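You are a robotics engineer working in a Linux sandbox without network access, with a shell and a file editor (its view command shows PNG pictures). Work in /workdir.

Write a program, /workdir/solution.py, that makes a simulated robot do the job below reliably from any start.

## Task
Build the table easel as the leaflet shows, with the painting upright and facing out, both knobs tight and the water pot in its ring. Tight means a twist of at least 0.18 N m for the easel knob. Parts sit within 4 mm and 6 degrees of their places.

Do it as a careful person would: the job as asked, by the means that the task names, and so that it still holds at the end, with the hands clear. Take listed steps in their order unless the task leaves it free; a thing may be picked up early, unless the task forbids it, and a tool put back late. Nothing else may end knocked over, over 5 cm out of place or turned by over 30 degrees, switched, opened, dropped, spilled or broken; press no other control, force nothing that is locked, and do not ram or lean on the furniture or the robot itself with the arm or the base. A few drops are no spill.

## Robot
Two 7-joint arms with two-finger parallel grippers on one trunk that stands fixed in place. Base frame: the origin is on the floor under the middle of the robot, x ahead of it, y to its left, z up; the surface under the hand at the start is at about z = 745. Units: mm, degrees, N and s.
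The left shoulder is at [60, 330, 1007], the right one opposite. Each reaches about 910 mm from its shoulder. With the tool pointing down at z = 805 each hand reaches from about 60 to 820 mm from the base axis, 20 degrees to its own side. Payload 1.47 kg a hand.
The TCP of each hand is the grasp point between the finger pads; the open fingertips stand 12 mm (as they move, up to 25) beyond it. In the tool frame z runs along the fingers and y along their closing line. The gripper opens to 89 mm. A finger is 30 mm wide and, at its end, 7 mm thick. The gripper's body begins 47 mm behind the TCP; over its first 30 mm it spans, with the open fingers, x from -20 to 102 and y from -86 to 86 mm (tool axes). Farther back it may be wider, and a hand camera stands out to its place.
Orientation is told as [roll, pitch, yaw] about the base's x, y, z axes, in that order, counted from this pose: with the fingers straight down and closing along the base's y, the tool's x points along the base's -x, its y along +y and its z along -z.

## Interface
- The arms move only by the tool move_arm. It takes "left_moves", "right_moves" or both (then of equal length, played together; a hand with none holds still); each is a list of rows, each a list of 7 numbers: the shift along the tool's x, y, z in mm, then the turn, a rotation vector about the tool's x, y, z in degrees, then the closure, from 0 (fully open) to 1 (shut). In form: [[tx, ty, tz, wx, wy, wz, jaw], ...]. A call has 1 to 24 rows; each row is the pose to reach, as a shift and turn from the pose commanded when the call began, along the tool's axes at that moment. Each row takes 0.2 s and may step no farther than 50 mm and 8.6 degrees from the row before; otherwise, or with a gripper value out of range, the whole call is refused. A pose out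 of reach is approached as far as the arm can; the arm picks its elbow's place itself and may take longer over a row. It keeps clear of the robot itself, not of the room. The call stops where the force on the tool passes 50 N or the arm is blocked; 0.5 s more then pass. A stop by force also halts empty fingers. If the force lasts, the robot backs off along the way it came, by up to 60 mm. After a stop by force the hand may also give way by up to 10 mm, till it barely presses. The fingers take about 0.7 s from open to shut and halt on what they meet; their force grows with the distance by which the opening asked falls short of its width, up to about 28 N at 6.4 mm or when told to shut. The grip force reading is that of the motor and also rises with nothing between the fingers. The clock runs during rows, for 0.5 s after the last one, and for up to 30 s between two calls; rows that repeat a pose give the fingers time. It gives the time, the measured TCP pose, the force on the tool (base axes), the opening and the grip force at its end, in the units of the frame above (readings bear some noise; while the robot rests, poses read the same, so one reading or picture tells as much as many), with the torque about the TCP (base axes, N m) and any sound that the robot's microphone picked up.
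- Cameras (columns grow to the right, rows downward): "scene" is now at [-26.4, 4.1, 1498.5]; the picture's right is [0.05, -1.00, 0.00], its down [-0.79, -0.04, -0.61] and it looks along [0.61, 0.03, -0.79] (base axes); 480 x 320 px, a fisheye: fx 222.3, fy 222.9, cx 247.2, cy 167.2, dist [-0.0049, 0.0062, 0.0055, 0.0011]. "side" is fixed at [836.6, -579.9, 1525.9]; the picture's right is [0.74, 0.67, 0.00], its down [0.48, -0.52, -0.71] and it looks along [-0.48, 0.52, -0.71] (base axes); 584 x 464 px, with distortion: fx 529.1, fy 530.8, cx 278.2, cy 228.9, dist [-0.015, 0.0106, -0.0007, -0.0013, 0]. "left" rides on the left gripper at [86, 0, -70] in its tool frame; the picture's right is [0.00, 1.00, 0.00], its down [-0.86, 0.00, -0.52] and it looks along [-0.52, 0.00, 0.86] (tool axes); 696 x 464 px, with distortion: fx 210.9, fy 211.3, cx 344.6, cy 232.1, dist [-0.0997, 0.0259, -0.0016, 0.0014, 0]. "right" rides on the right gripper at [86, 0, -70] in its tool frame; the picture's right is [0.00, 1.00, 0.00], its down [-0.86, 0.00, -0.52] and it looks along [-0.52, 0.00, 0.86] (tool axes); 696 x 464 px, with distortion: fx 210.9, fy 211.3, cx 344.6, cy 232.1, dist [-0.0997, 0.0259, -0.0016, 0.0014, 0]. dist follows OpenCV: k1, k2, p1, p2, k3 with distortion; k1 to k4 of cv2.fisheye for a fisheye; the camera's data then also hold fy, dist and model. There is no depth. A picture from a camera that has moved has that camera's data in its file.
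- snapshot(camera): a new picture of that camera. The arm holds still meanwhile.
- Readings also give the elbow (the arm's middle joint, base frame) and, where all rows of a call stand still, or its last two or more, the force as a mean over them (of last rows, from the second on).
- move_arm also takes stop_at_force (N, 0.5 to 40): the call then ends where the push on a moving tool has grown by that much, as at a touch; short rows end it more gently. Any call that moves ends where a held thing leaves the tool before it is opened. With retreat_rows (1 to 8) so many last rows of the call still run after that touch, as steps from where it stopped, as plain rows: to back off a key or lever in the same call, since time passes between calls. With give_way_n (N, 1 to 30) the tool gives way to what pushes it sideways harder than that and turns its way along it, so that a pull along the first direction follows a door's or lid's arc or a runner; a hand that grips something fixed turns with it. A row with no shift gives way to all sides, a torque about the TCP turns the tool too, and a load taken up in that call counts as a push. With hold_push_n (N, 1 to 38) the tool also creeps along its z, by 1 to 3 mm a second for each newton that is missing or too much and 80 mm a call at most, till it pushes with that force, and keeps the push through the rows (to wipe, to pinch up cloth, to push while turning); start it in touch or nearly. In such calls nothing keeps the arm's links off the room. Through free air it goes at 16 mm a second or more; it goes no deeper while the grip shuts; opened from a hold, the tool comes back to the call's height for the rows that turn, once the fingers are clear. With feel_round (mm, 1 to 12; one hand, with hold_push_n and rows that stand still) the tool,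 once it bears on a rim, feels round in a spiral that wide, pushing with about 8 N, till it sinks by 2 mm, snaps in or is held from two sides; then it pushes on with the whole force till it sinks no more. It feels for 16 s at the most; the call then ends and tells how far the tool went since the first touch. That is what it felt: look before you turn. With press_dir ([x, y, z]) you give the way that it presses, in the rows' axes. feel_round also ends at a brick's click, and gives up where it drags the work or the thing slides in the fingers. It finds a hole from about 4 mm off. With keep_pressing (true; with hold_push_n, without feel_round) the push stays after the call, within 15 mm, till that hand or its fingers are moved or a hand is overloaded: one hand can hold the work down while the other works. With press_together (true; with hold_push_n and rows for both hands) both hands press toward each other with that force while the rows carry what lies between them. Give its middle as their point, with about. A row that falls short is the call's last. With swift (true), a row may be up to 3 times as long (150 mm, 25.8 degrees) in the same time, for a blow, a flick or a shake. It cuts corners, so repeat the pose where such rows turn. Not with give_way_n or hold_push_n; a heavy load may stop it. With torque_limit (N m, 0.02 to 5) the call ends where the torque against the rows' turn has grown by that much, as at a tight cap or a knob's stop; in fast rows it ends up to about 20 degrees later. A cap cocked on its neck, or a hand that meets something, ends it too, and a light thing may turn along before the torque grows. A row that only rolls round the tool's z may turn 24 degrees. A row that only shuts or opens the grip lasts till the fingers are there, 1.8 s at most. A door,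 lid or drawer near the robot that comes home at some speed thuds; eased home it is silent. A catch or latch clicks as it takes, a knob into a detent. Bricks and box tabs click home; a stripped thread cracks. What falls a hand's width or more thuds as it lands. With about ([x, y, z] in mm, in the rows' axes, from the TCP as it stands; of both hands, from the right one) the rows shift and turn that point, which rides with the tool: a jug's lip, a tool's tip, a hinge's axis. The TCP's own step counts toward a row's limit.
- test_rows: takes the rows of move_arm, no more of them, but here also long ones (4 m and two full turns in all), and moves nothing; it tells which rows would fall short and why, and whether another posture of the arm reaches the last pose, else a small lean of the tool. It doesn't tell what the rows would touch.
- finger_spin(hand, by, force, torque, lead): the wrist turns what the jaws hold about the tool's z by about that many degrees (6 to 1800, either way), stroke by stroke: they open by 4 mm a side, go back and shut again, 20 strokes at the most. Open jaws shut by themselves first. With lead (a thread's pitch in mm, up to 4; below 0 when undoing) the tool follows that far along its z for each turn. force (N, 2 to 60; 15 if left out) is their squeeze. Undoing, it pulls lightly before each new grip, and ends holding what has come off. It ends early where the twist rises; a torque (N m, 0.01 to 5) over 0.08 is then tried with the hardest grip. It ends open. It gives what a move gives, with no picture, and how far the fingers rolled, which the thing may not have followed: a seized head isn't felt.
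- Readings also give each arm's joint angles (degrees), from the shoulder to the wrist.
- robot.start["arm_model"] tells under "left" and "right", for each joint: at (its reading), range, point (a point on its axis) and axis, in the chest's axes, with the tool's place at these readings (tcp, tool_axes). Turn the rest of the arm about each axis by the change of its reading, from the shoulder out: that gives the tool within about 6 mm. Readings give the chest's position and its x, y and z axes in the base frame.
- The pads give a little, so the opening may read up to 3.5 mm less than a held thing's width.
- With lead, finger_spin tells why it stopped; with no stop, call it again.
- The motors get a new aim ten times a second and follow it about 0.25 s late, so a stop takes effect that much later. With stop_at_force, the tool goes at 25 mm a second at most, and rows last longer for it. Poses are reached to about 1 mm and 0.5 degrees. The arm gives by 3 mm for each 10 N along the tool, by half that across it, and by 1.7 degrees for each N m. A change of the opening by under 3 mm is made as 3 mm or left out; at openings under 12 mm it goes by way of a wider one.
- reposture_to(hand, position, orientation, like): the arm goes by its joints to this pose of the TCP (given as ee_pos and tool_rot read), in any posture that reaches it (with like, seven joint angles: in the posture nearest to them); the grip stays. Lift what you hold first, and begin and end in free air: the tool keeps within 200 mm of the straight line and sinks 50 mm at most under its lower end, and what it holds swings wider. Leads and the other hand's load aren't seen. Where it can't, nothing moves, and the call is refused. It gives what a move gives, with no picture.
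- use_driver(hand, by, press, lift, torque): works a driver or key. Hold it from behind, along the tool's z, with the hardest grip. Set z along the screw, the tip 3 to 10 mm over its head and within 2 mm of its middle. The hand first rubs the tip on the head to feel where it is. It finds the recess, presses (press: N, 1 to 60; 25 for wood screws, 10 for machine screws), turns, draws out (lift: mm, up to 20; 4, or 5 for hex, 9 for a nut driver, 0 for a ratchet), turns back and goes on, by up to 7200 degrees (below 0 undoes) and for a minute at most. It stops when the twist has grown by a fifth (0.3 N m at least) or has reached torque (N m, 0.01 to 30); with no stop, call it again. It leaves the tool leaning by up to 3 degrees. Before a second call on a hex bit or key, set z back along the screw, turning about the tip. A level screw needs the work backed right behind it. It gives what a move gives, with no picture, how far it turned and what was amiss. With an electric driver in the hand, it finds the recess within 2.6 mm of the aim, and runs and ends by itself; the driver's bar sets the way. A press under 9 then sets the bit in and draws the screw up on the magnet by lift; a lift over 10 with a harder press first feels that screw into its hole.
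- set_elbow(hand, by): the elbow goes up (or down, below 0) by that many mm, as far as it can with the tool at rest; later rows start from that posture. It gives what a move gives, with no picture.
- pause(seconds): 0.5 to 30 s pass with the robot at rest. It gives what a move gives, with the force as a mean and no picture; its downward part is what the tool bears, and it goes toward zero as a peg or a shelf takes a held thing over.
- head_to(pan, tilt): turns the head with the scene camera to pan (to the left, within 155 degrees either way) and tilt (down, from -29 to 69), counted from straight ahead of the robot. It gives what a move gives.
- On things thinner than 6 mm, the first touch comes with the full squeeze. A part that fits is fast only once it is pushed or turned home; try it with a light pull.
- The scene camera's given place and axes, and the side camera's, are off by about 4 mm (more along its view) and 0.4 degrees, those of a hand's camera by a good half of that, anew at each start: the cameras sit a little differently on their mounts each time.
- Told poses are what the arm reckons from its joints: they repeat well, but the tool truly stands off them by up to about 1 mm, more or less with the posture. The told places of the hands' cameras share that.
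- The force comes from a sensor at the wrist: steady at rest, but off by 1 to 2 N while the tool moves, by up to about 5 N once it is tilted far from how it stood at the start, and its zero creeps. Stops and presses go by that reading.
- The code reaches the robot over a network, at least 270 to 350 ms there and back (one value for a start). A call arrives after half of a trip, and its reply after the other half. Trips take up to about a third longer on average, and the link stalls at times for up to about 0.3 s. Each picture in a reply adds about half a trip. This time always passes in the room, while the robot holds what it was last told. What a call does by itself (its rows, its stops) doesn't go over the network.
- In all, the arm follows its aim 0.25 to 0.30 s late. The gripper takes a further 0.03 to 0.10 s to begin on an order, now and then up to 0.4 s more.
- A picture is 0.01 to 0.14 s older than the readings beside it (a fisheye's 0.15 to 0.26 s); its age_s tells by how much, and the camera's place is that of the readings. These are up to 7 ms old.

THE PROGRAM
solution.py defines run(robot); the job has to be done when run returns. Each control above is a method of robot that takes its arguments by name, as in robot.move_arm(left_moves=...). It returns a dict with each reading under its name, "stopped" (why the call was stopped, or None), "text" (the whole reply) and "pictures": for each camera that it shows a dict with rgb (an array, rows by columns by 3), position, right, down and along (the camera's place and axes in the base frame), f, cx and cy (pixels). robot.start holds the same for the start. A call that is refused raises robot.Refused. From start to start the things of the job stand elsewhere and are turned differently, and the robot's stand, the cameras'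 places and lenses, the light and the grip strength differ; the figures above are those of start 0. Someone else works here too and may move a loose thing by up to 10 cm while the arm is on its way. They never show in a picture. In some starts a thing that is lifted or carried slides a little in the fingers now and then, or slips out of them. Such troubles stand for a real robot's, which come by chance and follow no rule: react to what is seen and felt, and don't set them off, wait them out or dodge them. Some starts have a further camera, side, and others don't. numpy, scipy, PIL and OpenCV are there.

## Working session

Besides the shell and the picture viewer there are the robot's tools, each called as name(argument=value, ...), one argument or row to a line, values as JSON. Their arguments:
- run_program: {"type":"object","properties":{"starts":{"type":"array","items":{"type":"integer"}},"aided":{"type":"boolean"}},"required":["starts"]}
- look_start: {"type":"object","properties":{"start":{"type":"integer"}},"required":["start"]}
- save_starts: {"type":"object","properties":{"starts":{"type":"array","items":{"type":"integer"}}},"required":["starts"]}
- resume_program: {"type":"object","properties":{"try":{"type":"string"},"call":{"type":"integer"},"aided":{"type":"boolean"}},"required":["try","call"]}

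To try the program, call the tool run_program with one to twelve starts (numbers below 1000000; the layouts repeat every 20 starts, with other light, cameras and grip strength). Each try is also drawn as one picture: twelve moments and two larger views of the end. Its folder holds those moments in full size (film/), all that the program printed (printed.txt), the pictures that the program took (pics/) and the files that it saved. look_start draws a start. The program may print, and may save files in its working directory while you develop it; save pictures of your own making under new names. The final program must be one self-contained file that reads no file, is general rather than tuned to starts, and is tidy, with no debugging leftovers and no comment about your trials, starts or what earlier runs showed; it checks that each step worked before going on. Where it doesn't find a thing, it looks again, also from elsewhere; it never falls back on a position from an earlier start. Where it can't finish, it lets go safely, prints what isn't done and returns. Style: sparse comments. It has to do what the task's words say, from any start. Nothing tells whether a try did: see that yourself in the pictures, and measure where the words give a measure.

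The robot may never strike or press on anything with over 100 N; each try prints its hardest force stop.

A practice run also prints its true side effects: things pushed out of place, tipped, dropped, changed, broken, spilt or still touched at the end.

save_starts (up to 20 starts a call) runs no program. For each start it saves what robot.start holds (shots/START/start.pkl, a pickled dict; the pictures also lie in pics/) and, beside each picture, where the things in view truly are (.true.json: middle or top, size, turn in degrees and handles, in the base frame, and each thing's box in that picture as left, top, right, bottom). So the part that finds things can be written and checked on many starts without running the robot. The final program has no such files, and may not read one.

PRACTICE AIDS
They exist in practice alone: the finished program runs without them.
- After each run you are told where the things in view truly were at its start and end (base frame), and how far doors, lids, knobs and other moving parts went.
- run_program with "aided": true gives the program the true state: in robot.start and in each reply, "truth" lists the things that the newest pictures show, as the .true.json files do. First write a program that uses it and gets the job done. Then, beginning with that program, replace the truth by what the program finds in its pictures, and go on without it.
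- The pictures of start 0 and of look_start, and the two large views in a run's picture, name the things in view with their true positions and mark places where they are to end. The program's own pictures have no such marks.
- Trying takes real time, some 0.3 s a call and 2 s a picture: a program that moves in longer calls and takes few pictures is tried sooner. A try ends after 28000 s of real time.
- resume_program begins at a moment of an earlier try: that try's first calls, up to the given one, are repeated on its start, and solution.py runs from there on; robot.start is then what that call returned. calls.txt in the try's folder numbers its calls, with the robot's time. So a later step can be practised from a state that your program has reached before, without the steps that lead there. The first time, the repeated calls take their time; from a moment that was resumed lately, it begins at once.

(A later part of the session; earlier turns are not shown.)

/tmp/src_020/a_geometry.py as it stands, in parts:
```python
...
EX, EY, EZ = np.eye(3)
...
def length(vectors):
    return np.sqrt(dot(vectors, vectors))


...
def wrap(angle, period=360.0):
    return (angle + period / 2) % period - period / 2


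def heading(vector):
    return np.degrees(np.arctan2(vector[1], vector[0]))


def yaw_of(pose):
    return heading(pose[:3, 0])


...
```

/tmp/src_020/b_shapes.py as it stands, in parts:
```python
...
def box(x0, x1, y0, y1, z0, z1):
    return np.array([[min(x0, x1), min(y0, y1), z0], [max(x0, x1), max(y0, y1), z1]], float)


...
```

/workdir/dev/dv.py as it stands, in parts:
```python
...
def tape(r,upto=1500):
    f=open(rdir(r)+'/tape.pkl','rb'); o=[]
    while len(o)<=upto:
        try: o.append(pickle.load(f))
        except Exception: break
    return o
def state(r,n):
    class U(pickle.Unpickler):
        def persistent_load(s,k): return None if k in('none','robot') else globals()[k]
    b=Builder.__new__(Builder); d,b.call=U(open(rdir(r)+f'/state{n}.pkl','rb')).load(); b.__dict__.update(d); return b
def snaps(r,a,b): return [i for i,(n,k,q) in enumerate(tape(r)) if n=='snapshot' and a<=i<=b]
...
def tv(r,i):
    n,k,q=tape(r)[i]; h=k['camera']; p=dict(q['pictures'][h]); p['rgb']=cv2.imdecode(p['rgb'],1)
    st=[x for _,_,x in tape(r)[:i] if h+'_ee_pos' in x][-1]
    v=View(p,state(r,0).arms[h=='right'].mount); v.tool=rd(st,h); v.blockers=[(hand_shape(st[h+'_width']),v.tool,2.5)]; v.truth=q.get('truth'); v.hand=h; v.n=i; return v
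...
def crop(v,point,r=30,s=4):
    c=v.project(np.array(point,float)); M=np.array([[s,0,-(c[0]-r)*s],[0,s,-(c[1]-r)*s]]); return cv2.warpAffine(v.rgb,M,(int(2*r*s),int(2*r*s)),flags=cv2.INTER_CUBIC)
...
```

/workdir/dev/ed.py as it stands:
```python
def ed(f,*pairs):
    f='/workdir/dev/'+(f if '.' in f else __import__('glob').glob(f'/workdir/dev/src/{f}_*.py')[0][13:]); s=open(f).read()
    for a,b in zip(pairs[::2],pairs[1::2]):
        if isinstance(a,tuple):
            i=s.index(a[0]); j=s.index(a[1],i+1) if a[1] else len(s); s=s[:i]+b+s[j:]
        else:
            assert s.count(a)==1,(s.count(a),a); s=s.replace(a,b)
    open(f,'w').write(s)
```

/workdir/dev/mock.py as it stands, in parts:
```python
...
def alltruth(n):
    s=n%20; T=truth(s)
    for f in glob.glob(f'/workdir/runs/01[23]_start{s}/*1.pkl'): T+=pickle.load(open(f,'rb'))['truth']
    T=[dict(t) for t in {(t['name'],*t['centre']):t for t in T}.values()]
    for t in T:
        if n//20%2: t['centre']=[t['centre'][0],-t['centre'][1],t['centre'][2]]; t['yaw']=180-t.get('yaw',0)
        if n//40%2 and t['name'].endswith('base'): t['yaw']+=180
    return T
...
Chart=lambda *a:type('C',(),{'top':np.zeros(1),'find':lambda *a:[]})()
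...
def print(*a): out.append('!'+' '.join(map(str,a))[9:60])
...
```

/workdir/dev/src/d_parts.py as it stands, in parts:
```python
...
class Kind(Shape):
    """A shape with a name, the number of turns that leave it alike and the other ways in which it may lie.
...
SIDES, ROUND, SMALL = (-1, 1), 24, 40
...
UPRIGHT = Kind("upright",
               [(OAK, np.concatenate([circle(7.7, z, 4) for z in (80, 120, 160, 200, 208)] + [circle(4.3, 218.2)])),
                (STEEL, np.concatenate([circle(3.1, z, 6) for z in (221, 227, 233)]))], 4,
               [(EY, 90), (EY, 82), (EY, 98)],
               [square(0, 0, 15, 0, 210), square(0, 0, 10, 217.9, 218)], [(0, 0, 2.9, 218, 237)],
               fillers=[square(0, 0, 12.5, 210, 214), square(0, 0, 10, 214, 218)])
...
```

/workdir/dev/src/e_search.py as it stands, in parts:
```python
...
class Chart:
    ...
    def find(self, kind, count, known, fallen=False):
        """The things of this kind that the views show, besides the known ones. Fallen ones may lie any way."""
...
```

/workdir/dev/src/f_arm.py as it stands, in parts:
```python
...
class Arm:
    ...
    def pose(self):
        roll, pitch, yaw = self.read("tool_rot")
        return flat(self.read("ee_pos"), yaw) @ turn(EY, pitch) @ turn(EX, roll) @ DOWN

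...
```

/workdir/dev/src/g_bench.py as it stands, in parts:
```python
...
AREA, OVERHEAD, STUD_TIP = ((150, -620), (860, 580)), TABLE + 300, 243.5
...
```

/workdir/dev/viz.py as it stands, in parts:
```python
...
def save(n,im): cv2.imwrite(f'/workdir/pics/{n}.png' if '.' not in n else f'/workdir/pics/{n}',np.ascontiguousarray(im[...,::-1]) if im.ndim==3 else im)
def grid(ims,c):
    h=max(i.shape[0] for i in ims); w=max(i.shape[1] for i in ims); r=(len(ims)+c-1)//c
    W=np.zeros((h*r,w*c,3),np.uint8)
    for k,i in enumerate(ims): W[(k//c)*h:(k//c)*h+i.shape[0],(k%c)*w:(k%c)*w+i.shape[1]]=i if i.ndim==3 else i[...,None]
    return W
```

run_program(
  starts=[100,101,104,109,110,111,113,117],
)

```text
start 100: the program ran to its end; ended at 958 s after 500 calls; force stops 0; side effects: none; picture: runs/024_start100/film.png
truly, at the start (base frame, mm): easel base middle [444.0, -14.0, 759.0], turned 176.0 degrees; easel upright middle [525.0, 290.0, 872.0], turned -90.0 degrees; riser block middle [524.0, 339.0, 764.0], turned -116.0 degrees; easel upright middle [525.0, 220.0, 872.0], turned -90.0 degrees; riser block middle [500.0, 145.0, 764.0], turned -39.0 degrees; canvas ledge middle [408.0, 277.0, 765.0], turned -180.0 degrees; flower painting middle [520.0, -260.0, 813.0], turned -90.0 degrees; clamp bar middle [403.0, -378.0, 767.0], turned 86.0 degrees; head rail middle [290.0, 221.0, 766.0], turned -90.0 degrees; blue water pot middle [367.0, -207.0, 771.0], turned 101.0 degrees; easel knob middle [489.0, -377.0, 765.0], turned -10.0 degrees; easel knob middle [272.0, -422.0, 757.0], turned -166.0 degrees; easel parts board middle [410.0, 221.0, 761.0], turned -90.0 degrees; easel fittings board middle [410.0, -260.0, 758.0], turned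 -90.0 degrees; easel leaflet middle [706.0, -83.0, 878.0], turned -82.0 degrees
truly, at the end (base frame, mm): easel base middle [444.0, -14.0, 759.0], turned 176.0 degrees; easel upright middle [498.0, -33.0, 870.0], turned -5.0 degrees; riser block middle [498.0, -33.0, 784.0], turned 86.0 degrees; easel upright middle [389.0, -25.0, 870.0], turned -5.0 degrees; riser block middle [388.0, -24.0, 784.0], turned 86.0 degrees; canvas ledge middle [444.0, -19.0, 807.0], turned 176.0 degrees; flower painting middle [447.0, -5.0, 867.0], turned 176.0 degrees; clamp bar middle [445.0, -16.0, 937.0], turned 176.0 degrees; head rail middle [444.0, -30.0, 972.0], turned -3.0 degrees; blue water pot middle [449.0, 46.0, 769.0], turned -137.0 degrees; easel knob middle [389.0, -26.0, 989.0], turned -10.0 degrees; easel knob middle [498.0, -34.0, 989.0], turned 145.0 degrees; yellow t-shirt middle [555.0, -586.0, 773.0], its own corners (two of the hem, then the upper outer ends) [[492.0, -568.0, 747.0], [521.0, -655.0, 747.0], [551.0, -682.0, 746.0], [511.0, -504.0, 746.0]], the middle of its top edge [655.0, -607.0, 747.0], 20% lying open; easel fittings board middle [410.0, -260.0, 758.0], turned -90.0 degrees
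497 The easel is built.
steps 11

start 101: the program ran to its end; ended at 1060 s after 554 calls; force stops 0; side effects: none; picture: runs/024_start101/film.png
truly, at the start (base frame, mm): easel base middle [447.0, -33.0, 759.0], turned -98.0 degrees; easel upright middle [508.0, 286.0, 872.0], turned -91.0 degrees; riser block middle [493.0, 381.0, 756.0], turned -97.0 degrees; easel upright middle [507.0, 216.0, 872.0], turned -91.0 degrees; riser block middle [319.0, 151.0, 764.0], turned 123.0 degrees; canvas ledge middle [398.0, 332.0, 765.0], turned -82.0 degrees; flower painting middle [492.0, -262.0, 813.0], turned -91.0 degrees; clamp bar middle [402.0, -261.0, 773.0], turned -91.0 degrees; head rail middle [272.0, 220.0, 766.0], turned -91.0 degrees; blue water pot middle [322.0, -217.0, 771.0], turned 143.0 degrees; easel knob middle [272.0, -421.0, 757.0], turned 152.0 degrees; easel knob middle [331.0, -416.0, 757.0], turned -159.0 degrees; easel fittings board middle [382.0, -261.0, 758.0], turned -91.0 degrees; easel parts board middle [392.0, 218.0, 761.0], turned -91.0 degrees; yellow t-shirt middle [555.0, -586.0, 773.0], its own corners (two of the hem, then the upper outer ends) [[492.0, -568.0, 747.0], [521.0, -655.0, 747.0], [551.0, -682.0, 746.0], [511.0, -504.0, 746.0]], the middle of its top edge [655.0, -607.0, 747.0], 20% lying open
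truly, at the end (base frame, mm): easel base middle [448.0, -33.0, 759.0], turned -98.0 degrees; easel upright middle [471.0, 19.0, 870.0], turned 172.0 degrees; riser block middle [469.0, 19.0, 784.0], turned -98.0 degrees; easel upright middle [456.0, -90.0, 870.0], turned -98.0 degrees; riser block middle [454.0, -90.0, 784.0], turned -7.0 degrees; canvas ledge middle [452.0, -34.0, 807.0], turned -98.0 degrees; flower painting middle [440.0, -32.0, 867.0], turned -98.0 degrees; clamp bar middle [451.0, -34.0, 937.0], turned -98.0 degrees; head rail middle [465.0, -35.0, 972.0], turned -97.0 degrees; blue water pot middle [387.0, -25.0, 769.0], turned 11.0 degrees; easel knob middle [473.0, 19.0, 989.0], turned 134.0 degrees; easel knob middle [457.0, -90.0, 989.0], turned -35.0 degrees; yellow t-shirt middle [555.0, -586.0, 773.0], its own corners (two of the hem, then the upper outer ends) [[492.0, -568.0, 747.0], [521.0, -655.0, 747.0], [551.0, -682.0, 746.0], [511.0, -504.0, 746.0]], the middle of its top edge [655.0, -607.0, 747.0], 20% lying open; easel fittings board middle [382.0, -261.0, 758.0], turned -91.0 degrees
84 the upright slipped out of the fingers.
99 the upright has moved.
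246 the clamp bar slipped out of the fingers.
417 the knob has moved.
552 The easel is built.
steps 11

start 104: the program ran to its end; ended at 1011 s after 518 calls; force stops 0; side effects: none; picture: runs/024_start104/film.png
truly, at the start (base frame, mm): easel base middle [446.0, 12.0, 759.0], turned -105.0 degrees; easel upright middle [618.0, 368.0, 872.0], turned -88.0 degrees; riser block middle [534.0, 327.0, 764.0], turned 97.0 degrees; easel upright middle [620.0, 298.0, 872.0], turned -88.0 degrees; riser block middle [614.0, 249.0, 764.0], turned 82.0 degrees; canvas ledge middle [467.0, 293.0, 765.0], turned -88.0 degrees; flower painting middle [648.0, -252.0, 813.0], turned -89.0 degrees; clamp bar middle [559.0, -253.0, 773.0], turned -89.0 degrees; head rail middle [385.0, 290.0, 766.0], turned -88.0 degrees; blue water pot middle [496.0, -190.0, 771.0], turned 93.0 degrees; easel knob middle [408.0, -272.0, 765.0], turned 137.0 degrees; easel knob middle [345.0, -312.0, 757.0], turned -103.0 degrees; easel fittings board middle [538.0, -253.0, 758.0], turned -89.0 degrees; easel parts board middle [505.0, 294.0, 761.0], turned -88.0 degrees
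truly, at the end (base frame, mm): easel base middle [446.0, 12.0, 759.0], turned -105.0 degrees; easel upright middle [474.0, 62.0, 870.0], turned 73.0 degrees; riser block middle [474.0, 62.0, 784.0], turned 74.0 degrees; easel upright middle [445.0, -44.0, 870.0], turned -106.0 degrees; riser block middle [445.0, -44.0, 784.0], turned 73.0 degrees; canvas ledge middle [450.0, 11.0, 807.0], turned -105.0 degrees; flower painting middle [439.0, 15.0, 867.0], turned -105.0 degrees; clamp bar middle [447.0, 12.0, 937.0], turned -105.0 degrees; head rail middle [459.0, 9.0, 972.0], turned -105.0 degrees; blue water pot middle [387.0, 28.0, 769.0], turned -159.0 degrees; easel knob middle [445.0, -44.0, 989.0], turned 115.0 degrees; easel knob middle [474.0, 62.0, 989.0], turned 170.0 degrees
136 the fingers missed the riser.
515 The easel is built.
steps 11

start 109: the program ran to its end; ended at 1001 s after 507 calls; force stops 0; side effects: none; picture: runs/024_start109/film.png
truly, at the start (base frame, mm): easel base middle [483.0, 73.0, 759.0], turned -95.0 degrees; easel upright middle [575.0, 390.0, 872.0], turned -90.0 degrees; riser block middle [488.0, 484.0, 756.0], turned -107.0 degrees; easel upright middle [575.0, 320.0, 872.0], turned -90.0 degrees; riser block middle [513.0, 271.0, 764.0], turned 8.0 degrees; canvas ledge middle [423.0, 348.0, 765.0], turned 87.0 degrees; flower painting middle [570.0, -160.0, 813.0], turned -90.0 degrees; clamp bar middle [508.0, -230.0, 772.0], turned 92.0 degrees; head rail middle [340.0, 320.0, 766.0], turned -90.0 degrees; blue water pot middle [485.0, -92.0, 771.0], turned 51.0 degrees; easel knob middle [392.0, -304.0, 757.0], turned -106.0 degrees; easel knob middle [638.0, -281.0, 757.0],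 turned -137.0 degrees; easel fittings board middle [460.0, -160.0, 758.0], turned -90.0 degrees; easel parts board middle [460.0, 320.0, 761.0], turned -90.0 degrees
truly, at the end (base frame, mm): easel base middle [484.0, 73.0, 759.0], turned -95.0 degrees; easel upright middle [502.0, 127.0, 870.0], turned -96.0 degrees; riser block middle [502.0, 127.0, 784.0], turned 175.0 degrees; easel upright middle [493.0, 18.0, 870.0], turned 84.0 degrees; riser block middle [493.0, 17.0, 784.0], turned -5.0 degrees; canvas ledge middle [488.0, 73.0, 807.0], turned -95.0 degrees; flower painting middle [475.0, 74.0, 867.0], turned -94.0 degrees; clamp bar middle [484.0, 74.0, 937.0], turned -95.0 degrees; head rail middle [497.0, 72.0, 972.0], turned 86.0 degrees; blue water pot middle [424.0, 79.0, 769.0], turned -105.0 degrees; easel knob middle [503.0, 127.0, 989.0], turned -169.0 degrees; easel knob middle [494.0, 18.0, 989.0], turned -33.0 degrees; easel parts board middle [460.0, 320.0, 761.0], turned -90.0 degrees
504 The easel is built.
steps 11

start 110: the program ran to its end; ended at 1043 s after 536 calls; force stops 0; side effects: none; picture: runs/024_start110/film.png
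truly, at the start (base frame, mm): easel base middle [428.0, 86.0, 759.0], turned 119.0 degrees; easel upright middle [532.0, 405.0, 872.0], turned -94.0 degrees; riser block middle [465.0, 474.0, 760.0], turned 83.0 degrees; easel upright middle [527.0, 336.0, 872.0], turned -94.0 degrees; riser block middle [512.0, 283.0, 764.0], turned -7.0 degrees; canvas ledge middle [374.0, 347.0, 765.0], turned -94.0 degrees; flower painting middle [520.0, -160.0, 813.0], turned -90.0 degrees; clamp bar middle [431.0, -160.0, 773.0], turned -90.0 degrees; head rail middle [293.0, 353.0, 766.0], turned -94.0 degrees; blue water pot middle [355.0, -137.0, 771.0], turned 48.0 degrees; easel knob middle [377.0, -310.0, 757.0], turned 68.0 degrees; easel knob middle [221.0, -243.0, 757.0], turned -89.0 degrees; easel fittings board middle [410.0, -160.0, 758.0], turned -90.0 degrees; easel parts board middle [412.0, 344.0, 761.0], turned -94.0 degrees; easel leaflet middle [736.0, 160.0, 878.0], turned -86.0 degrees
truly, at the end (base frame, mm): easel base middle [428.0, 86.0, 759.0], turned 118.0 degrees; easel upright middle [390.0, 128.0, 870.0], turned -63.0 degrees; riser block middle [390.0, 128.0, 784.0], turned -62.0 degrees; easel upright middle [442.0, 32.0, 870.0], turned 118.0 degrees; riser block middle [442.0, 31.0, 784.0], turned -151.0 degrees; canvas ledge middle [425.0, 84.0, 807.0], turned 118.0 degrees; flower painting middle [437.0, 91.0, 867.0], turned 118.0 degrees; clamp bar middle [428.0, 86.0, 937.0], turned 118.0 degrees; head rail middle [415.0, 80.0, 972.0], turned -61.0 degrees; blue water pot middle [482.0, 116.0, 769.0], turned 73.0 degrees; easel knob middle [442.0, 32.0, 989.0], turned 103.0 degrees; easel knob middle [390.0, 128.0, 989.0], turned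 28.0 degrees; easel parts board middle [412.0, 344.0, 761.0], turned -94.0 degrees; yellow t-shirt middle [555.0, -486.0, 773.0], its own corners (two of the hem, then the upper outer ends) [[492.0, -468.0, 747.0], [521.0, -555.0, 747.0], [551.0, -582.0, 746.0], [511.0, -404.0, 746.0]], the middle of its top edge [655.0, -507.0, 747.0], 20% lying open
534 The easel is built.
steps 11

start 111: the program ran to its end; ended at 878 s after 353 calls; force stops 0; side effects: none; picture: runs/024_start111/film.png
truly, at the start (base frame, mm): easel base middle [452.0, 68.0, 759.0], turned -86.0 degrees; easel upright middle [571.0, 403.0, 872.0], turned -89.0 degrees; riser block middle [463.0, 386.0, 764.0], turned 124.0 degrees; easel upright middle [572.0, 333.0, 872.0], turned -89.0 degrees; riser block middle [503.0, 312.0, 764.0], turned -89.0 degrees; canvas ledge middle [465.0, 470.0, 763.0], turned 13.0 degrees; flower painting middle [570.0, -160.0, 813.0], turned -90.0 degrees; clamp bar middle [465.0, -213.0, 772.0], turned 5.0 degrees; head rail middle [337.0, 327.0, 766.0], turned -89.0 degrees; blue water pot middle [408.0, -105.0, 771.0], turned -95.0 degrees; easel knob middle [435.0, -316.0, 757.0], turned -41.0 degrees; easel knob middle [609.0, -235.0, 765.0], turned 128.0 degrees; easel fittings board middle [460.0, -160.0, 758.0], turned -90.0 degrees; easel parts board middle [457.0, 330.0, 761.0], turned -89.0 degrees
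truly, at the end (base frame, mm): easel base middle [452.0, 68.0, 759.0], turned -86.0 degrees; easel upright middle [462.0, 124.0, 870.0], turned -86.0 degrees; riser block middle [488.0, 55.0, 762.0], turned 8.0 degrees; easel upright middle [470.0, 14.0, 870.0], turned -86.0 degrees; riser block middle [529.0, 404.0, 764.0], turned -93.0 degrees; canvas ledge middle [465.0, 470.0, 763.0], turned 13.0 degrees; flower painting middle [570.0, -160.0, 813.0], turned -90.0 degrees; clamp bar middle [465.0, -213.0, 772.0], turned 5.0 degrees; head rail middle [337.0, 327.0, 766.0], turned -89.0 degrees; blue water pot middle [408.0, -105.0, 771.0], turned -95.0 degrees; easel knob middle [435.0, -316.0, 757.0], turned -41.0 degrees; easel knob middle [609.0, -235.0, 765.0], turned 128.0 degrees; easel parts board middle [457.0, 330.0, 761.0], turned -89.0 degrees
114 the fingers missed the riser.
119 the riser is no longer where it was.
151 the riser is no longer where it was.
188 the riser slipped out of the fingers.
195 the riser is no longer where it was.
231 the fingers missed the riser.
244 the fingers missed the riser.
251 no hand can get at the riser.
264 the fingers missed the riser.
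276 the fingers missed the riser.
289 the fingers missed the riser.
295 no hand can get at the riser.
301 no hand can get at the riser.
313 the fingers missed the riser.
326 the fingers missed the riser.
332 no hand can get at the riser.
339 no hand can get at the riser.
351 the fingers missed the riser.
351 Stopped, as the fingers missed the riser. Not in place: painting, ledge, clamp bar, head rail, water pot, rise
steps 3

start 113: the program ran to its end; ended at 1052 s after 557 calls; force stops 0; side effects: none; picture: runs/024_start113/film.png
truly, at the start (base frame, mm): easel base middle [494.0, 87.0, 759.0], turned -102.0 degrees; easel upright middle [545.0, 449.0, 872.0], turned -79.0 degrees; riser block middle [367.0, 480.0, 761.0], turned -150.0 degrees; easel upright middle [558.0, 381.0, 872.0], turned -79.0 degrees; riser block middle [518.0, 313.0, 764.0], turned 63.0 degrees; canvas ledge middle [408.0, 350.0, 765.0], turned -79.0 degrees; flower painting middle [560.0, -166.0, 813.0], turned -89.0 degrees; clamp bar middle [440.0, -256.0, 770.0], turned -127.0 degrees; head rail middle [328.0, 334.0, 766.0], turned -79.0 degrees; blue water pot middle [364.0, -101.0, 771.0], turned -89.0 degrees; easel knob middle [640.0, -187.0, 757.0], turned 43.0 degrees; easel knob middle [331.0, -258.0, 765.0], turned -75.0 degrees; easel parts board middle [446.0, 358.0, 761.0], turned -79.0 degrees; easel fittings board middle [450.0, -169.0, 758.0], turned -89.0 degrees; easel leaflet middle [780.0, 165.0, 878.0], turned -101.0 degrees
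truly, at the end (base frame, mm): easel base middle [495.0, 88.0, 759.0], turned -102.0 degrees; easel upright middle [521.0, 138.0, 870.0], turned -103.0 degrees; riser block middle [520.0, 139.0, 784.0], turned -102.0 degrees; easel upright middle [498.0, 31.0, 870.0], turned -102.0 degrees; riser block middle [497.0, 31.0, 784.0], turned -12.0 degrees; canvas ledge middle [499.0, 87.0, 807.0], turned -102.0 degrees; flower painting middle [486.0, 89.0, 867.0], turned -102.0 degrees; clamp bar middle [497.0, 87.0, 937.0], turned -102.0 degrees; head rail middle [510.0, 84.0, 972.0], turned 79.0 degrees; blue water pot middle [436.0, 101.0, 769.0], turned 129.0 degrees; easel knob middle [499.0, 31.0, 989.0], turned -161.0 degrees; easel knob middle [522.0, 138.0, 989.0], turned 44.0 degrees; easel parts board middle [446.0, 358.0, 761.0], turned -79.0 degrees
136 the fingers missed the riser.
221 the painting is not seen on its seat.
555 The easel is built.
steps 11

start 117: the program ran to its end; ended at 1039 s after 529 calls; force stops 0; side effects: none; picture: runs/024_start117/film.png
truly, at the start (base frame, mm): easel base middle [488.0, -26.0, 759.0], turned 78.0 degrees; easel upright middle [564.0, 343.0, 872.0], turned -73.0 degrees; riser block middle [512.0, 285.0, 764.0], turned -74.0 degrees; easel upright middle [584.0, 276.0, 872.0], turned -73.0 degrees; riser block middle [587.0, 195.0, 764.0], turned -74.0 degrees; canvas ledge middle [435.0, 235.0, 765.0], turned 117.0 degrees; flower painting middle [570.0, -260.0, 813.0], turned -90.0 degrees; clamp bar middle [482.0, -302.0, 773.0], turned 76.0 degrees; head rail middle [359.0, 209.0, 766.0], turned -73.0 degrees; blue water pot middle [325.0, -223.0, 771.0], turned -67.0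 degrees; easel knob middle [385.0, -425.0, 757.0], turned 89.0 degrees; easel knob middle [639.0, -308.0, 757.0], turned -13.0 degrees; easel fittings board middle [460.0, -260.0, 758.0], turned -90.0 degrees; easel parts board middle [474.0, 243.0, 761.0], turned -73.0 degrees
truly, at the end (base frame, mm): easel base middle [488.0, -26.0, 759.0], turned 78.0 degrees; easel upright middle [485.0, 31.0, 870.0], turned -103.0 degrees; riser block middle [485.0, 31.0, 784.0], turned -103.0 degrees; easel upright middle [462.0, -77.0, 870.0], turned -103.0 degrees; riser block middle [463.0, -77.0, 784.0], turned -102.0 degrees; canvas ledge middle [484.0, -26.0, 807.0], turned 78.0 degrees; flower painting middle [497.0, -25.0, 867.0], turned 78.0 degrees; clamp bar middle [487.0, -26.0, 937.0], turned 78.0 degrees; head rail middle [473.0, -23.0, 972.0], turned -102.0 degrees; blue water pot middle [547.0, -39.0, 769.0], turned 126.0 degrees; easel knob middle [485.0, 31.0, 989.0], turned -50.0 degrees; easel knob middle [462.0, -77.0, 989.0], turned -95.0 degrees
82 the upright does not go into its socket.
527 The easel is built.
steps 11
```

```bash
cd /workdir; ./lg 24_104 126 146 m | cut -c1-130; echo; ./lg 24_113 126 146 m| cut -c1-130; echo; ./lg 24_111 104 266 m | cut -c1-130
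```

```text
126 BASE True [-0.4 -0.3 -0][0 0 0.1] 0.85 434 
126 ACCEPT? [-0.5 -0.3 0.2] t0.3 merits 0.77 0.77 
126 DONE riser [443.4 -44.8 785.1] y-105 t0 m0.74 
126 === STEP 3 riser [-55 14 28] cpu 19
126 PLAN 4.2 left g0 [0.5 -0.2 0 -173.2] True
130 LOCATE [0.1 -0.1 -2.4] riser [533.1 326.3 765.4] y97.1 t0 m0.78 
130 PLAN 4.2 left g0 [0 0 0 -172.9] True
134 l 11 {5} [533.1 326.3 796.7] [-0.1 0 -173] w 51.8 TOUCH
136 !! Held up: the fingers missed the riser.
136 PLAN 5.3 left g1 [-3.1 24.8 0 -172.8] True
140 LOCATE [14.2 50 -0.4] riser [547.1 376.4 764.5] y7.2 t0 m0.84 
140 PLAN 4.2 left g0 [0 0 0 97.2] True
144 LOCATE [0.6 -0.6 0.6] riser [547.7 375.8 765.2] y7.2 t0 m0.77 
144 PLAN 4.2 left g0 [0 0 0 -82.8] True

129 LOCATE [-0.4 -1.1 1.3] riser [367.1 479.2 761.2] y-59 t13.1 m0.79 
129 PLAN 4.3 left g0 [-12.9 -2.4 0 -59.5] True
133 l 11 {5} [366.5 483.6 779] [-4.7 -12.5 -59.3] w 51.8 
136 !! Held up: the fingers missed the riser.
136 PLAN 4.3 left g0 [-13.2 -2.4 0 -149.9] True
140 LOCATE [46.7 38.7 -4.9] riser [414 517.9 756.2] y17.7 t0 m0.84 
140 PLAN 4.3 left g0 [0 0 0 107.7] True
144 LOCATE [0 0 0.7] riser [414 517.9 756.9] y107.7 t0 m0.86 
144 PLAN 4.3 left g0 [0 0 0 107.7] True

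106 LOCATE [-0.3 0.7 0.4] riser [503.6 311.2 763.9] y1.3 t0 m0.81 
106 PLAN 4.2 left g0 [0 0 0 -88.7] True
111 l 11 {5} [504.4 310.1 783.1] [-0.1 -0.2 -88.8] w 51.5 
114 !! Held up: the fingers missed the riser.
114 PLAN 4.2 left g0 [0 0 0 91] True
119 LOCATE [0 0 0] riser [504 310.7 765] y91 t0 m0.00 
119 !! Held up: the riser is no longer where it was.
129 l set_ 0 {'hand': 'left', 'by': 300} [248.9 529.9 1059.4] [-0.1 0 -179.7] w 51.8 
137 STOCK riser [464.2 385.1 763] y34.2 t0.1 m0.81 
137 STOCK riser [696 177.8 819.4] y127.4 t90 m0.38 
137 PLAN 121 left g8 [0 0 0 100.3] False
144 LOCATE [-155.1 189.3 -26] riser [540.9 367.1 793.4] y117.5 t66.2 m0.54 
144 PLAN 0.4 left g0 [23.2 12.1 0 -86] False
151 LOCATE [0 0 0] riser [540.9 367.1 793.4] y-62.5 t66.2 m0.00 
151 !! Held up: the riser is no longer where it was.
161 l set_ 0 {'hand': 'left', 'by': 300} [251.1 530 1060.5] [0 -0.2 180] w 51.8 
169 STOCK riser [464.2 385.1 763] y34.2 t0.1 m0.81 
169 STOCK riser [535.4 399.8 787.8] y136.7 t84.1 m0.34 
169 PLAN 4.2 left g0 [-0.1 0.1 0 -145.8] True
171 r set_ 0 {'hand': 'right', 'by': 300} [249.9 -529.8 1059.6] [0 -0.1 -180] w 88.9 
175 LOCATE [-0.4 -0.3 1.3] riser [463.8 384.7 764.3] y-146.2 t0 m0.79 
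175 PLAN 4.2 left g0 [0 0 0 -146.2] True
179 l 11 {5} [463.4 385.7 782.7] [0.1 0.1 -145.9] w 51.8 
183 HELD 0.79/0.64 
186 HELD 0.64/0.64 
188 r paus 0 {'second': 0.5} [249.8 -529.8 1059.9] [0 0 -180] w 88.9 
188 !! Held up: the riser slipped out of the fingers.
188 PLAN 10.8 right g1.7 [-11.8 -0.6 0 -86] True
195 LOCATE [0 0 0] riser [521.8 56.3 764.1] y94 t0.3 m0.00 
195 !! Held up: the riser is no longer where it was.
198 r set_ 0 {'hand': 'right', 'by': 300} [250.7 -530 1059] [-0.1 0.1 -179.9] w 88.9 
209 l set_ 0 {'hand': 'left', 'by': 300} [250.2 529.7 1060.2] [0.1 -0.1 -180] w 88.9 
217 STOCK riser [535.4 399.8 787.8] y136.7 t84.1 m0.34 
217 STOCK riser [488.8 53.1 763.1] y10.3 t0 m0.59 
217 PLAN 44.7 left g39.4 [-2.7 14.8 0 -169.7] False
219 r set_ 0 {'hand': 'right', 'by': 300} [249.7 -528.5 1060.4] [0 -0.1 -180] w 88.9 
225 LOCATE [-0.2 0.8 -1.3] riser [488.6 53.9 761.8] y-81.8 t0 m0.74 
225 PLAN 43.4 left g39.4 [-2.1 14.8 0 -171.8] False
229 l 12 {5} [498.5 55.6 799.8] [0 -15.1 -172.1] w 42.1 TOUCH
231 !! Held up: the fingers missed the riser.
231 PLAN 44.6 left g39.4 [-2 14.8 0 7.9] False
238 LOCATE [0.1 0 -1.4] riser [488.8 53.7 760.9] y8.5 t0 m0.69 
238 PLAN 46.8 left g39.4 [-2.2 14.8 0 8.5] False
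242 l 12 {5} [499.6 55.8 799.3] [0.2 14.9 8.1] w 42.1 TOUCH
244 !! Held up: the fingers missed the riser.
244 PLAN 0.2 left g0 [5.2 5.5 0 -82] False
251 LOCATE [-3.5 5.9 -19.7] riser [531.9 405.7 768.1] y111 t106.6 m0.55 
251 PLAN 121.1 left g8.1 [0 0 0 -93.1] False
251 !! Held up: no hand can get at the riser.
251 PLAN 121.1 left g8.1 [0 0 0 -93.1] False
257 LOCATE [-2.6 -1.3 7] riser [529.3 404.4 775.2] y-155.8 t115.5 m0.45 
257 PLAN 8.8 left g8.7 [0 0 0 173.7] False
261 l 12 {5} [529.4 406.1 803.4] [-2.3 -0.5 173.9] w 55.1 
264 !! Held up: the fingers missed the riser.
264 PLAN 48.8 left g39.4 [-2.1 14.9 0 -172] False
```

```bash
cd /workdir/dev; cat > t27.py <<'E'
from dv import *
r='24_111'
print(snaps(r,100,260))
ims=[]
for i in snaps(r,114,119)+snaps(r,138,144)+snaps(r,246,251):
    v=tv(r,i); im=crop(v,[535,390,765],70,2.5); cv2.putText(im,str(i),(5,20),0,.7,(255,0,0),2); ims.append(im)
for i in snaps(r,220,228):
    v=tv(r,i); im=crop(v,[488,55,762],50,3.5); cv2.putText(im,str(i),(5,20),0,.7,(255,0,0),2); ims.append(im)
save('ov',grid(ims,4))
E
python3 t27.py
```

```text
[100, 102, 104, 106, 109, 117, 119, 121, 123, 125, 127, 131, 133, 135, 137, 140, 142, 144, 147, 149, 151, 153, 155, 157, 159, 163, 165, 167, 169, 173, 175, 177, 181, 183, 186, 191, 193, 195, 201, 203, 205, 207, 211, 213, 215, 217, 221, 223, 225, 227, 234, 236, 238, 240, 247, 249, 251, 253, 255, 257, 259]
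```

View /workdir/pics/ov.png

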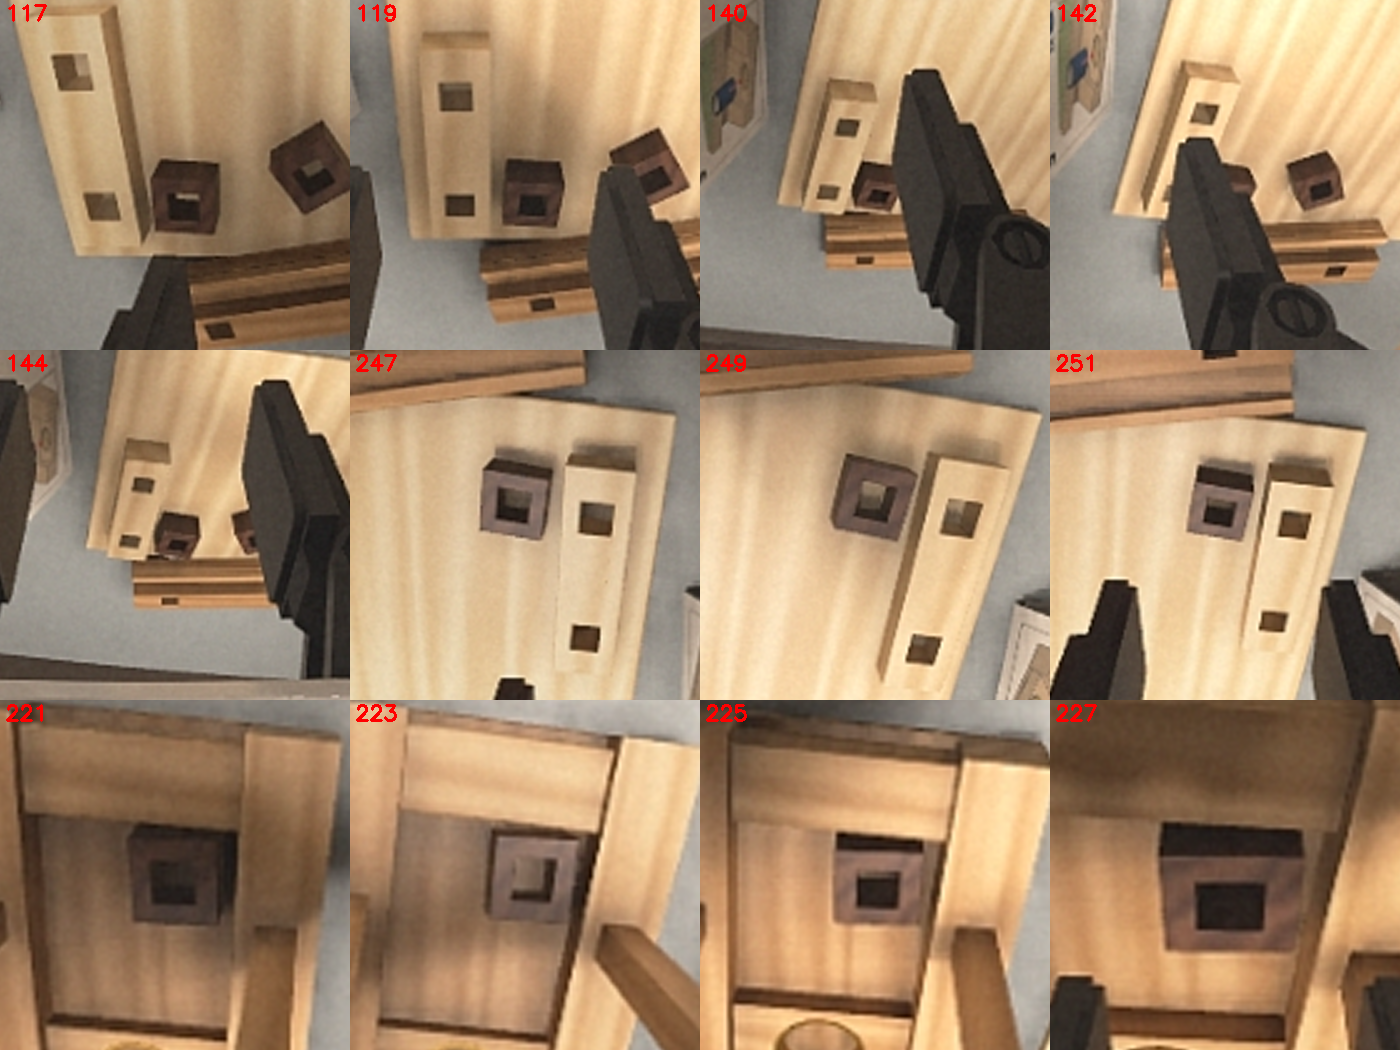

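```bash
cd /workdir/dev; cat > t27.py <<'E'
from dv import *
r='24_111'
b=state(r,2)
for t in b.parts: print(getattr(t.kind,'name','obst'), t.pose[:3,3], round(yaw_of(t.pose)), round(t.merit,2))
E
python3 t27.py; grep STOCK ../runs/024_start111/log.txt | head -20 | cut -c1-100
```

```text
base [452.77  67.06 745.42] -86 0.54
upright [470.5   13.15 751.42] -86 0.58
upright [462.97 122.89 751.43] -86 0.51
painting [ 570.19 -160.46  753.55] -90 0.6
obst [ 570.19 -160.46  753.55] -90 0.0
obst [560.2  403.97 753.  ] -25 0.0
ledge [463.93 478.37 747.96] 13 0.87
clamp bar [ 464.09 -198.5   754.37] 5 0.68
head rail [337.82 326.78 759.81] 91 0.81
water pot [ 407.46 -105.62  754.12] 1 0.41
riser [464.15 385.05 751.99] 34 0.81
riser [504.04 310.54 752.55] 1 0.79
knob [ 436.13 -315.84  743.71] -2 0.74
knob [ 608.91 -234.37  751.34] 0 0.6
[24 47s] STOCK base [453.3  68.1 757.5] y-86.0 t0.3 m0.54 
[24 47s] STOCK upright [575.1 335.5 879.6] y22.0 t0.5 m0.30 
[24 47s] STOCK upright [554.5 413.7 879.7] y23.7 t1.2 m0.18 
[24 47s] STOCK painting [ 570.6 -159.6  812.5] y-89.6 t0.2 m0.52 
[46 102s] STOCK upright [571.  398.9 877.8] y57.9 t0.0 m0.25 
[46 102s] STOCK upright [549.4 409.1 882.1] y59.7 t0.6 m0.20 
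[46 102s] STOCK painting [ 570.3 -160.4  813.1] y-89.9 t0.1 m0.60 
[46 102s] STOCK ledge [466.1 470.  761. ] y12.8 t6.5 m0.87 
[46 102s] STOCK clamp bar [ 465.3 -212.9  771.1] y5.2 t3.3 m0.68 
[46 102s] STOCK head rail [337.9 326.8 764.8] y91.2 t0.9 m0.81 
[46 102s] STOCK water pot [ 407.5 -106.   771.9] y1.4 t1.3 m0.41 
[46 102s] STOCK riser [464.2 385.1 763. ] y34.2 t0.1 m0.81 
[46 102s] STOCK riser [504.  310.5 763.6] y1.1 t0.7 m0.79 
[46 102s] STOCK knob [ 435.6 -316.   756.2] y-2.4 t2.6 m0.74 
[46 102s] STOCK knob [ 609.1 -234.1  763.8] y-0.1 t1.5 m0.60 
[137 288s] STOCK riser [464.2 385.1 763. ] y34.2 t0.1 m0.81 
[137 288s] STOCK riser [696.  177.8 819.4] y127.4 t90.0 m0.38 
[169 375s] STOCK riser [464.2 385.1 763. ] y34.2 t0.1 m0.81 
[169 375s] STOCK riser [535.4 399.8 787.8] y136.7 t84.1 m0.34 
[217 498s] STOCK riser [535.4 399.8 787.8] y136.7 t84.1 m0.34 
```

```bash
cd /workdir/dev; cat t24.py | head -20; for d in ../runs/02[0-4]*; do echo -n "${d:8} "; grep STOCK $d/log.txt | grep upright | sed -n 3,4p | sed 's/.*upright//; s/TRUE.*//; s/ t[0-9.]* / /' | tr '\n' ' '; echo; done | tr -s ' '
```

```text
from dv import *
import os
A=[]
for f in sorted(glob.glob('/workdir/runs/'+sys.argv[1]+'*/state0.pkl')):
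    r=f.split('/')[-2].replace('start','')[1:]; b=state(r,0); T=tape(r,50); _t=tape; tape=lambda r:T
    V=[tv(r,i) for i in snaps(r,1,50)[:8]]; tape=_t; tape.cache_clear()
    truth=[u for v in V for u in v.truth]; V[0].truth=truth
    b.parts=[p for p in b.parts if p.kind not in (POT,RISER,KNOB)]
    F=Chart(V,*AREA).find(POT,3,b.parts)
    print(r,*['%.2f(%d)'%(t.merit,length(t.middle-tru(V[0],POT,t.pose)['centre'])) for t in F[:2]],end=' | ',flush=True)
020_start41 [506.8 216.4 861.2] y0.0 m0.51 [507.9 286.5 862.2] y-0.6 m0.49 
020_start44 [619. 366.5 876.3] y16.9 m0.40 [620.9 298.9 865.6] y10.9 m0.37 
020_start46 [563.4 226.9 861.4] y83.4 m0.39 [566.9 297.8 862.8] y43.8 m0.32 
020_start48 [574.4 239.6 861.6] y87.2 m0.38 [572.5 176.2 865.2] y35.9 m0.29 
020_start49 [575.1 323.5 872. ] y58.2 m0.35 [576.2 390.5 869.5] y39.8 m0.28 
020_start52 [623.3 389.4 874. ] y64.0 m0.32 [625.2 318.8 875.6] y81.8 m0.31 
020_start54 [575.2 342.6 879.9] y23.3 m0.37 [575.4 279.2 871.7] y64.9 m0.24 
020_start57 [562.1 342. 864.5] y30.8 m0.33 [583.7 272.2 862. ] y78.3 m0.22 
021_start40 [526.8 219.6 864.6] y55.0 m0.34 [534.5 195.2 877.6] y74.6 m0.24 
021_start46 [563.5 227.2 861.3] y85.2 m0.41 [566.9 298. 871.4] y44.3 m0.33 
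021_start48 [574.5 240. 862.2] y85.3 m0.36 [573.3 171. 864.5] y9.4 m0.31 
021_start49 [574.4 393.7 862.4] y30.0 m0.36 [575.1 323.8 872.3] y57.3 m0.35 
021_start50 [532.6 405.9 863.9] y84.2 m0.48 [527.4 336.5 863.3] y3.3 m0.38 
021_start53 [544.5 450.9 871.4] y12.1 m0.49 [558.1 381.9 863.4] y12.4 m0.49 
021_start54 [575. 340.6 863.3] y0.5 m0.40 [574.1 271.4 862.4] y84.1 m0.40 
021_start57 [562. 341.9 865.2] y30.2 m0.33 [583.6 272.8 863. ] y78.2 m0.22 
022_start61 [508.4 216.2 860.9] y-1.5 m0.47 [509.7 286.3 862.5] y-0.6 m0.44 
022_start65 [623.7 171.8 864.7] y1.1 m0.44 [624.8 236.4 865.4] y11.7 m0.34 
022_start66 [563.7 227.3 861.4] y86.5 m0.43 [569.9 203.4 881.3] y62.4 m0.20 
022_start72 [623. 327.3 871.5] y24.0 m0.31 [624.4 392.3 864.7] y4.4 m0.27 
022_start73 [544.6 449.2 874. ] y17.1 m0.41 [558.5 380.7 863.4] y14.3 m0.37 
022_start74 [575.5 340.8 872.4] y89.8 m0.44 [583.2 308.7 879.4] y61.9 m0.24 
022_start75 [570.8 237.5 862.6] y85.1 m0.35 [584.6 288.2 878. ] y2.2 m0.23 
022_start78 [493.8 362.2 863.9] y92.6 m0.41 [504.9 292.8 872.8] y29.4 m0.24 
023_start80 [524.3 219.9 861.2] y38.5 m0.25 [524.6 288. 863. ] y35.9 m0.25 
023_start82 [575.5 219. 867.9] y2.8 m0.48 [574.1 291.8 876.8] y50.6 m0.25 
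023_start83 [616.1 262.8 864.3] y-0.1 m0.45 [620.3 338.7 879. ] y24.1 m0.33 
023_start87 [675.1 289.5 864. ] y88.9 m0.51 [676.5 206.4 870.5] y68.7 m0.27 
023_start88 [574.1 172.6 879.1] y11.9 m0.25 [574.2 243.4 861.3] y65.3 m0.21 
023_start90 [532.5 406.3 862.8] y82.0 m0.40 [527.4 336.5 862.7] y3.1 m0.37 
023_start96 [574.9 170. 880.9] y-0.5 m0.41 [574.3 241.5 862.4] y61.2 m0.28 
023_start99 [525. 339.7 862.4] y5.4 m0.34 [525.8 272.2 862.6] y34.9 m0.33 
024_start100 [524.7 289.5 862.9] y-0.1 m0.39 [525.4 221.6 861.8] y33.3 m0.28 
024_start101 [508.6 286.1 872.6] y0.3 m0.49 [507. 216. 860.5] y0.5 m0.48 
024_start104 [617.2 301.6 870.8] y1.4 m0.39 [615.7 367.3 879.8] y6.9 m0.36 
024_start109 [573.2 395.8 862.7] y31.1 m0.28 [580.1 326.9 881. ] y69.2 m0.22 
024_start110 [533. 405.5 863.2] y79.6 m0.45 [531.9 336.7 862.7] y10.8 m0.25 
024_start111 [571. 398.9 877.8] y57.9 m0.25 [549.4 409.1 882.1] y59.7 m0.20 
024_start113 [544.9 447.9 871.7] y26.7 m0.52 [559.3 380.2 863.3] y12.8 m0.49 
024_start117 [563.1 342.8 872.4] y21.0 m0.40 [583.5 276.4 863.1] y75.4 m0.18 
```

```bash
cd /workdir/dev; python3 - <<'E'
from ed import ed
ed('d','''RISER = Kind(''','''IN_RACK = 35 * np.outer(SIDES, EX)
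RACK = Kind("pair of uprights", [(colour, np.concatenate(points + IN_RACK[:, None])) for colour, points in UPRIGHT.paint],
            2, [], np.concatenate(UPRIGHT.boxes + IN_RACK[:, None, None]),
            [(x, 0, 2.9, 218, 237) for x, _, _ in IN_RACK],
            fillers=[box(-55, 55, -17.5, 17.5, 0, 25), *np.concatenate(UPRIGHT.opaque + IN_RACK[:, None, None])])
RISER = Kind(''')
E
cat > t28.py <<'E'
from dv import *
import os
os.chdir('/workdir'); sys.path.insert(0,'/workdir')
from mock import alltruth
for f in sorted(glob.glob('/workdir/runs/'+sys.argv[1]+'*/state0.pkl')):
    r=f.split('/')[-2].replace('start','')[1:]; b=state(r,0); T=tape(r,50); _t=tape; tape=lambda r:T
    V=[tv(r,i) for i in snaps(r,1,50)[:8]]; tape=_t; tape.cache_clear()
    U=[np.array(t['centre']) for t in alltruth(int(r.split('_')[1])%20) if t['name'].endswith('upright')]
    U=[U[0],max(U,key=lambda u:length(u-U[0]))]
    t0=time.time(); F=Chart(V,*AREA).find(RACK,2,[b.base])
    print(r,*['%.2f %s %.0f'%(t.merit,(t.middle-(U[0]+U[1])/2).round(),wrap(yaw_of(t.pose)-heading(U[0]-U[1]),180)) for t in F[:1]],'%.2f'%F[1].merit if len(F)>1 else '',end=' | ',flush=True)
E
(python3 t28.py '02[01]' > /tmp/a.txt 2>&1 &); python3 t28.py '02[234]'; cat /tmp/a.txt
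```

```text
22_61 0.49 [  2.   0. -10.] 0  | 22_65 0.41 [-1.  0. -9.] -0 0.20 | 22_66 0.43 [-0.  0. -9.] -0 0.14 | 22_72 0.34 [ 0.  3. -7.] -2  | 22_73 0.52 [1. 0. 0.] -0  | 22_74 0.44 [ 0.  1. -1.] -0  | 22_75 0.39 [-0. -0. -9.] -0 0.16 | 22_78 0.46 [-1. -0. -1.] 1  | 23_80 0.24 [ 1.  2. -1.] -2  | 23_82 0.39 [  0.  -0. -10.] 1  | 23_83 0.32 [ 2. -5. -7.] -3 0.23 | 23_87 0.34 [ 2. 11. -9.] -1  | 23_88 0.38 [ 0.  1. -9.] -0  | 23_90 0.42 [ 0.  0. -9.] 0  | 23_96 0.45 [-0.  0. -9.] -0  | 23_99 0.41 [ 1. -0. -9.] -1 0.16 | 24_100 0.43 [ -1.  -0. -11.] -0  | 24_101 0.46 [  0.   0. -10.] -0  | 24_104 0.35 [ -2.  -1. -10.] -0 0.17 | 24_109 0.15 [-18.  66.  -9.] 29  | 24_110 0.62 [ 1. -1.  1.] -0  | 24_111 0.20 [-2.  5.  6.] 8  | 24_113 0.53 [ 1. -1. -9.] 0 0.14 | 24_117 0.34 [ 0.  0. -9.] -1  | 20_41 0.54 [ -0.   1. -11.] -0  | 20_44 0.18 [ 1.  3. -1.] -3 0.15 | 20_46 0.42 [-0.  0. -6.] -1 0.18 | 20_48 0.40 [-1. -0. -9.] -0  | 20_49 0.35 [-2.  1. -9.] 2  | 20_52 0.35 [ 2.  1. -3.] -2  | 20_54 0.43 [ -0.   1. -10.] -0  | 20_57 0.35 [-0.  1. -8.] -1  | 21_40 0.45 [  1.   0. -11.] -0 0.18 | 21_46 0.43 [-0.  0. -7.] -1 0.17 | 21_48 0.36 [-1. -0. -8.] -1  | 21_49 0.35 [-2.  1. -9.] 3  | 21_50 0.44 [ 1. -0. -8.] 0  | 21_53 0.61 [ 0.  1. -1.] -0  | 21_54 0.42 [-0.  1. -9.] -0  | 21_57 0.36 [-0.  1. -7.] -1  | 
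```

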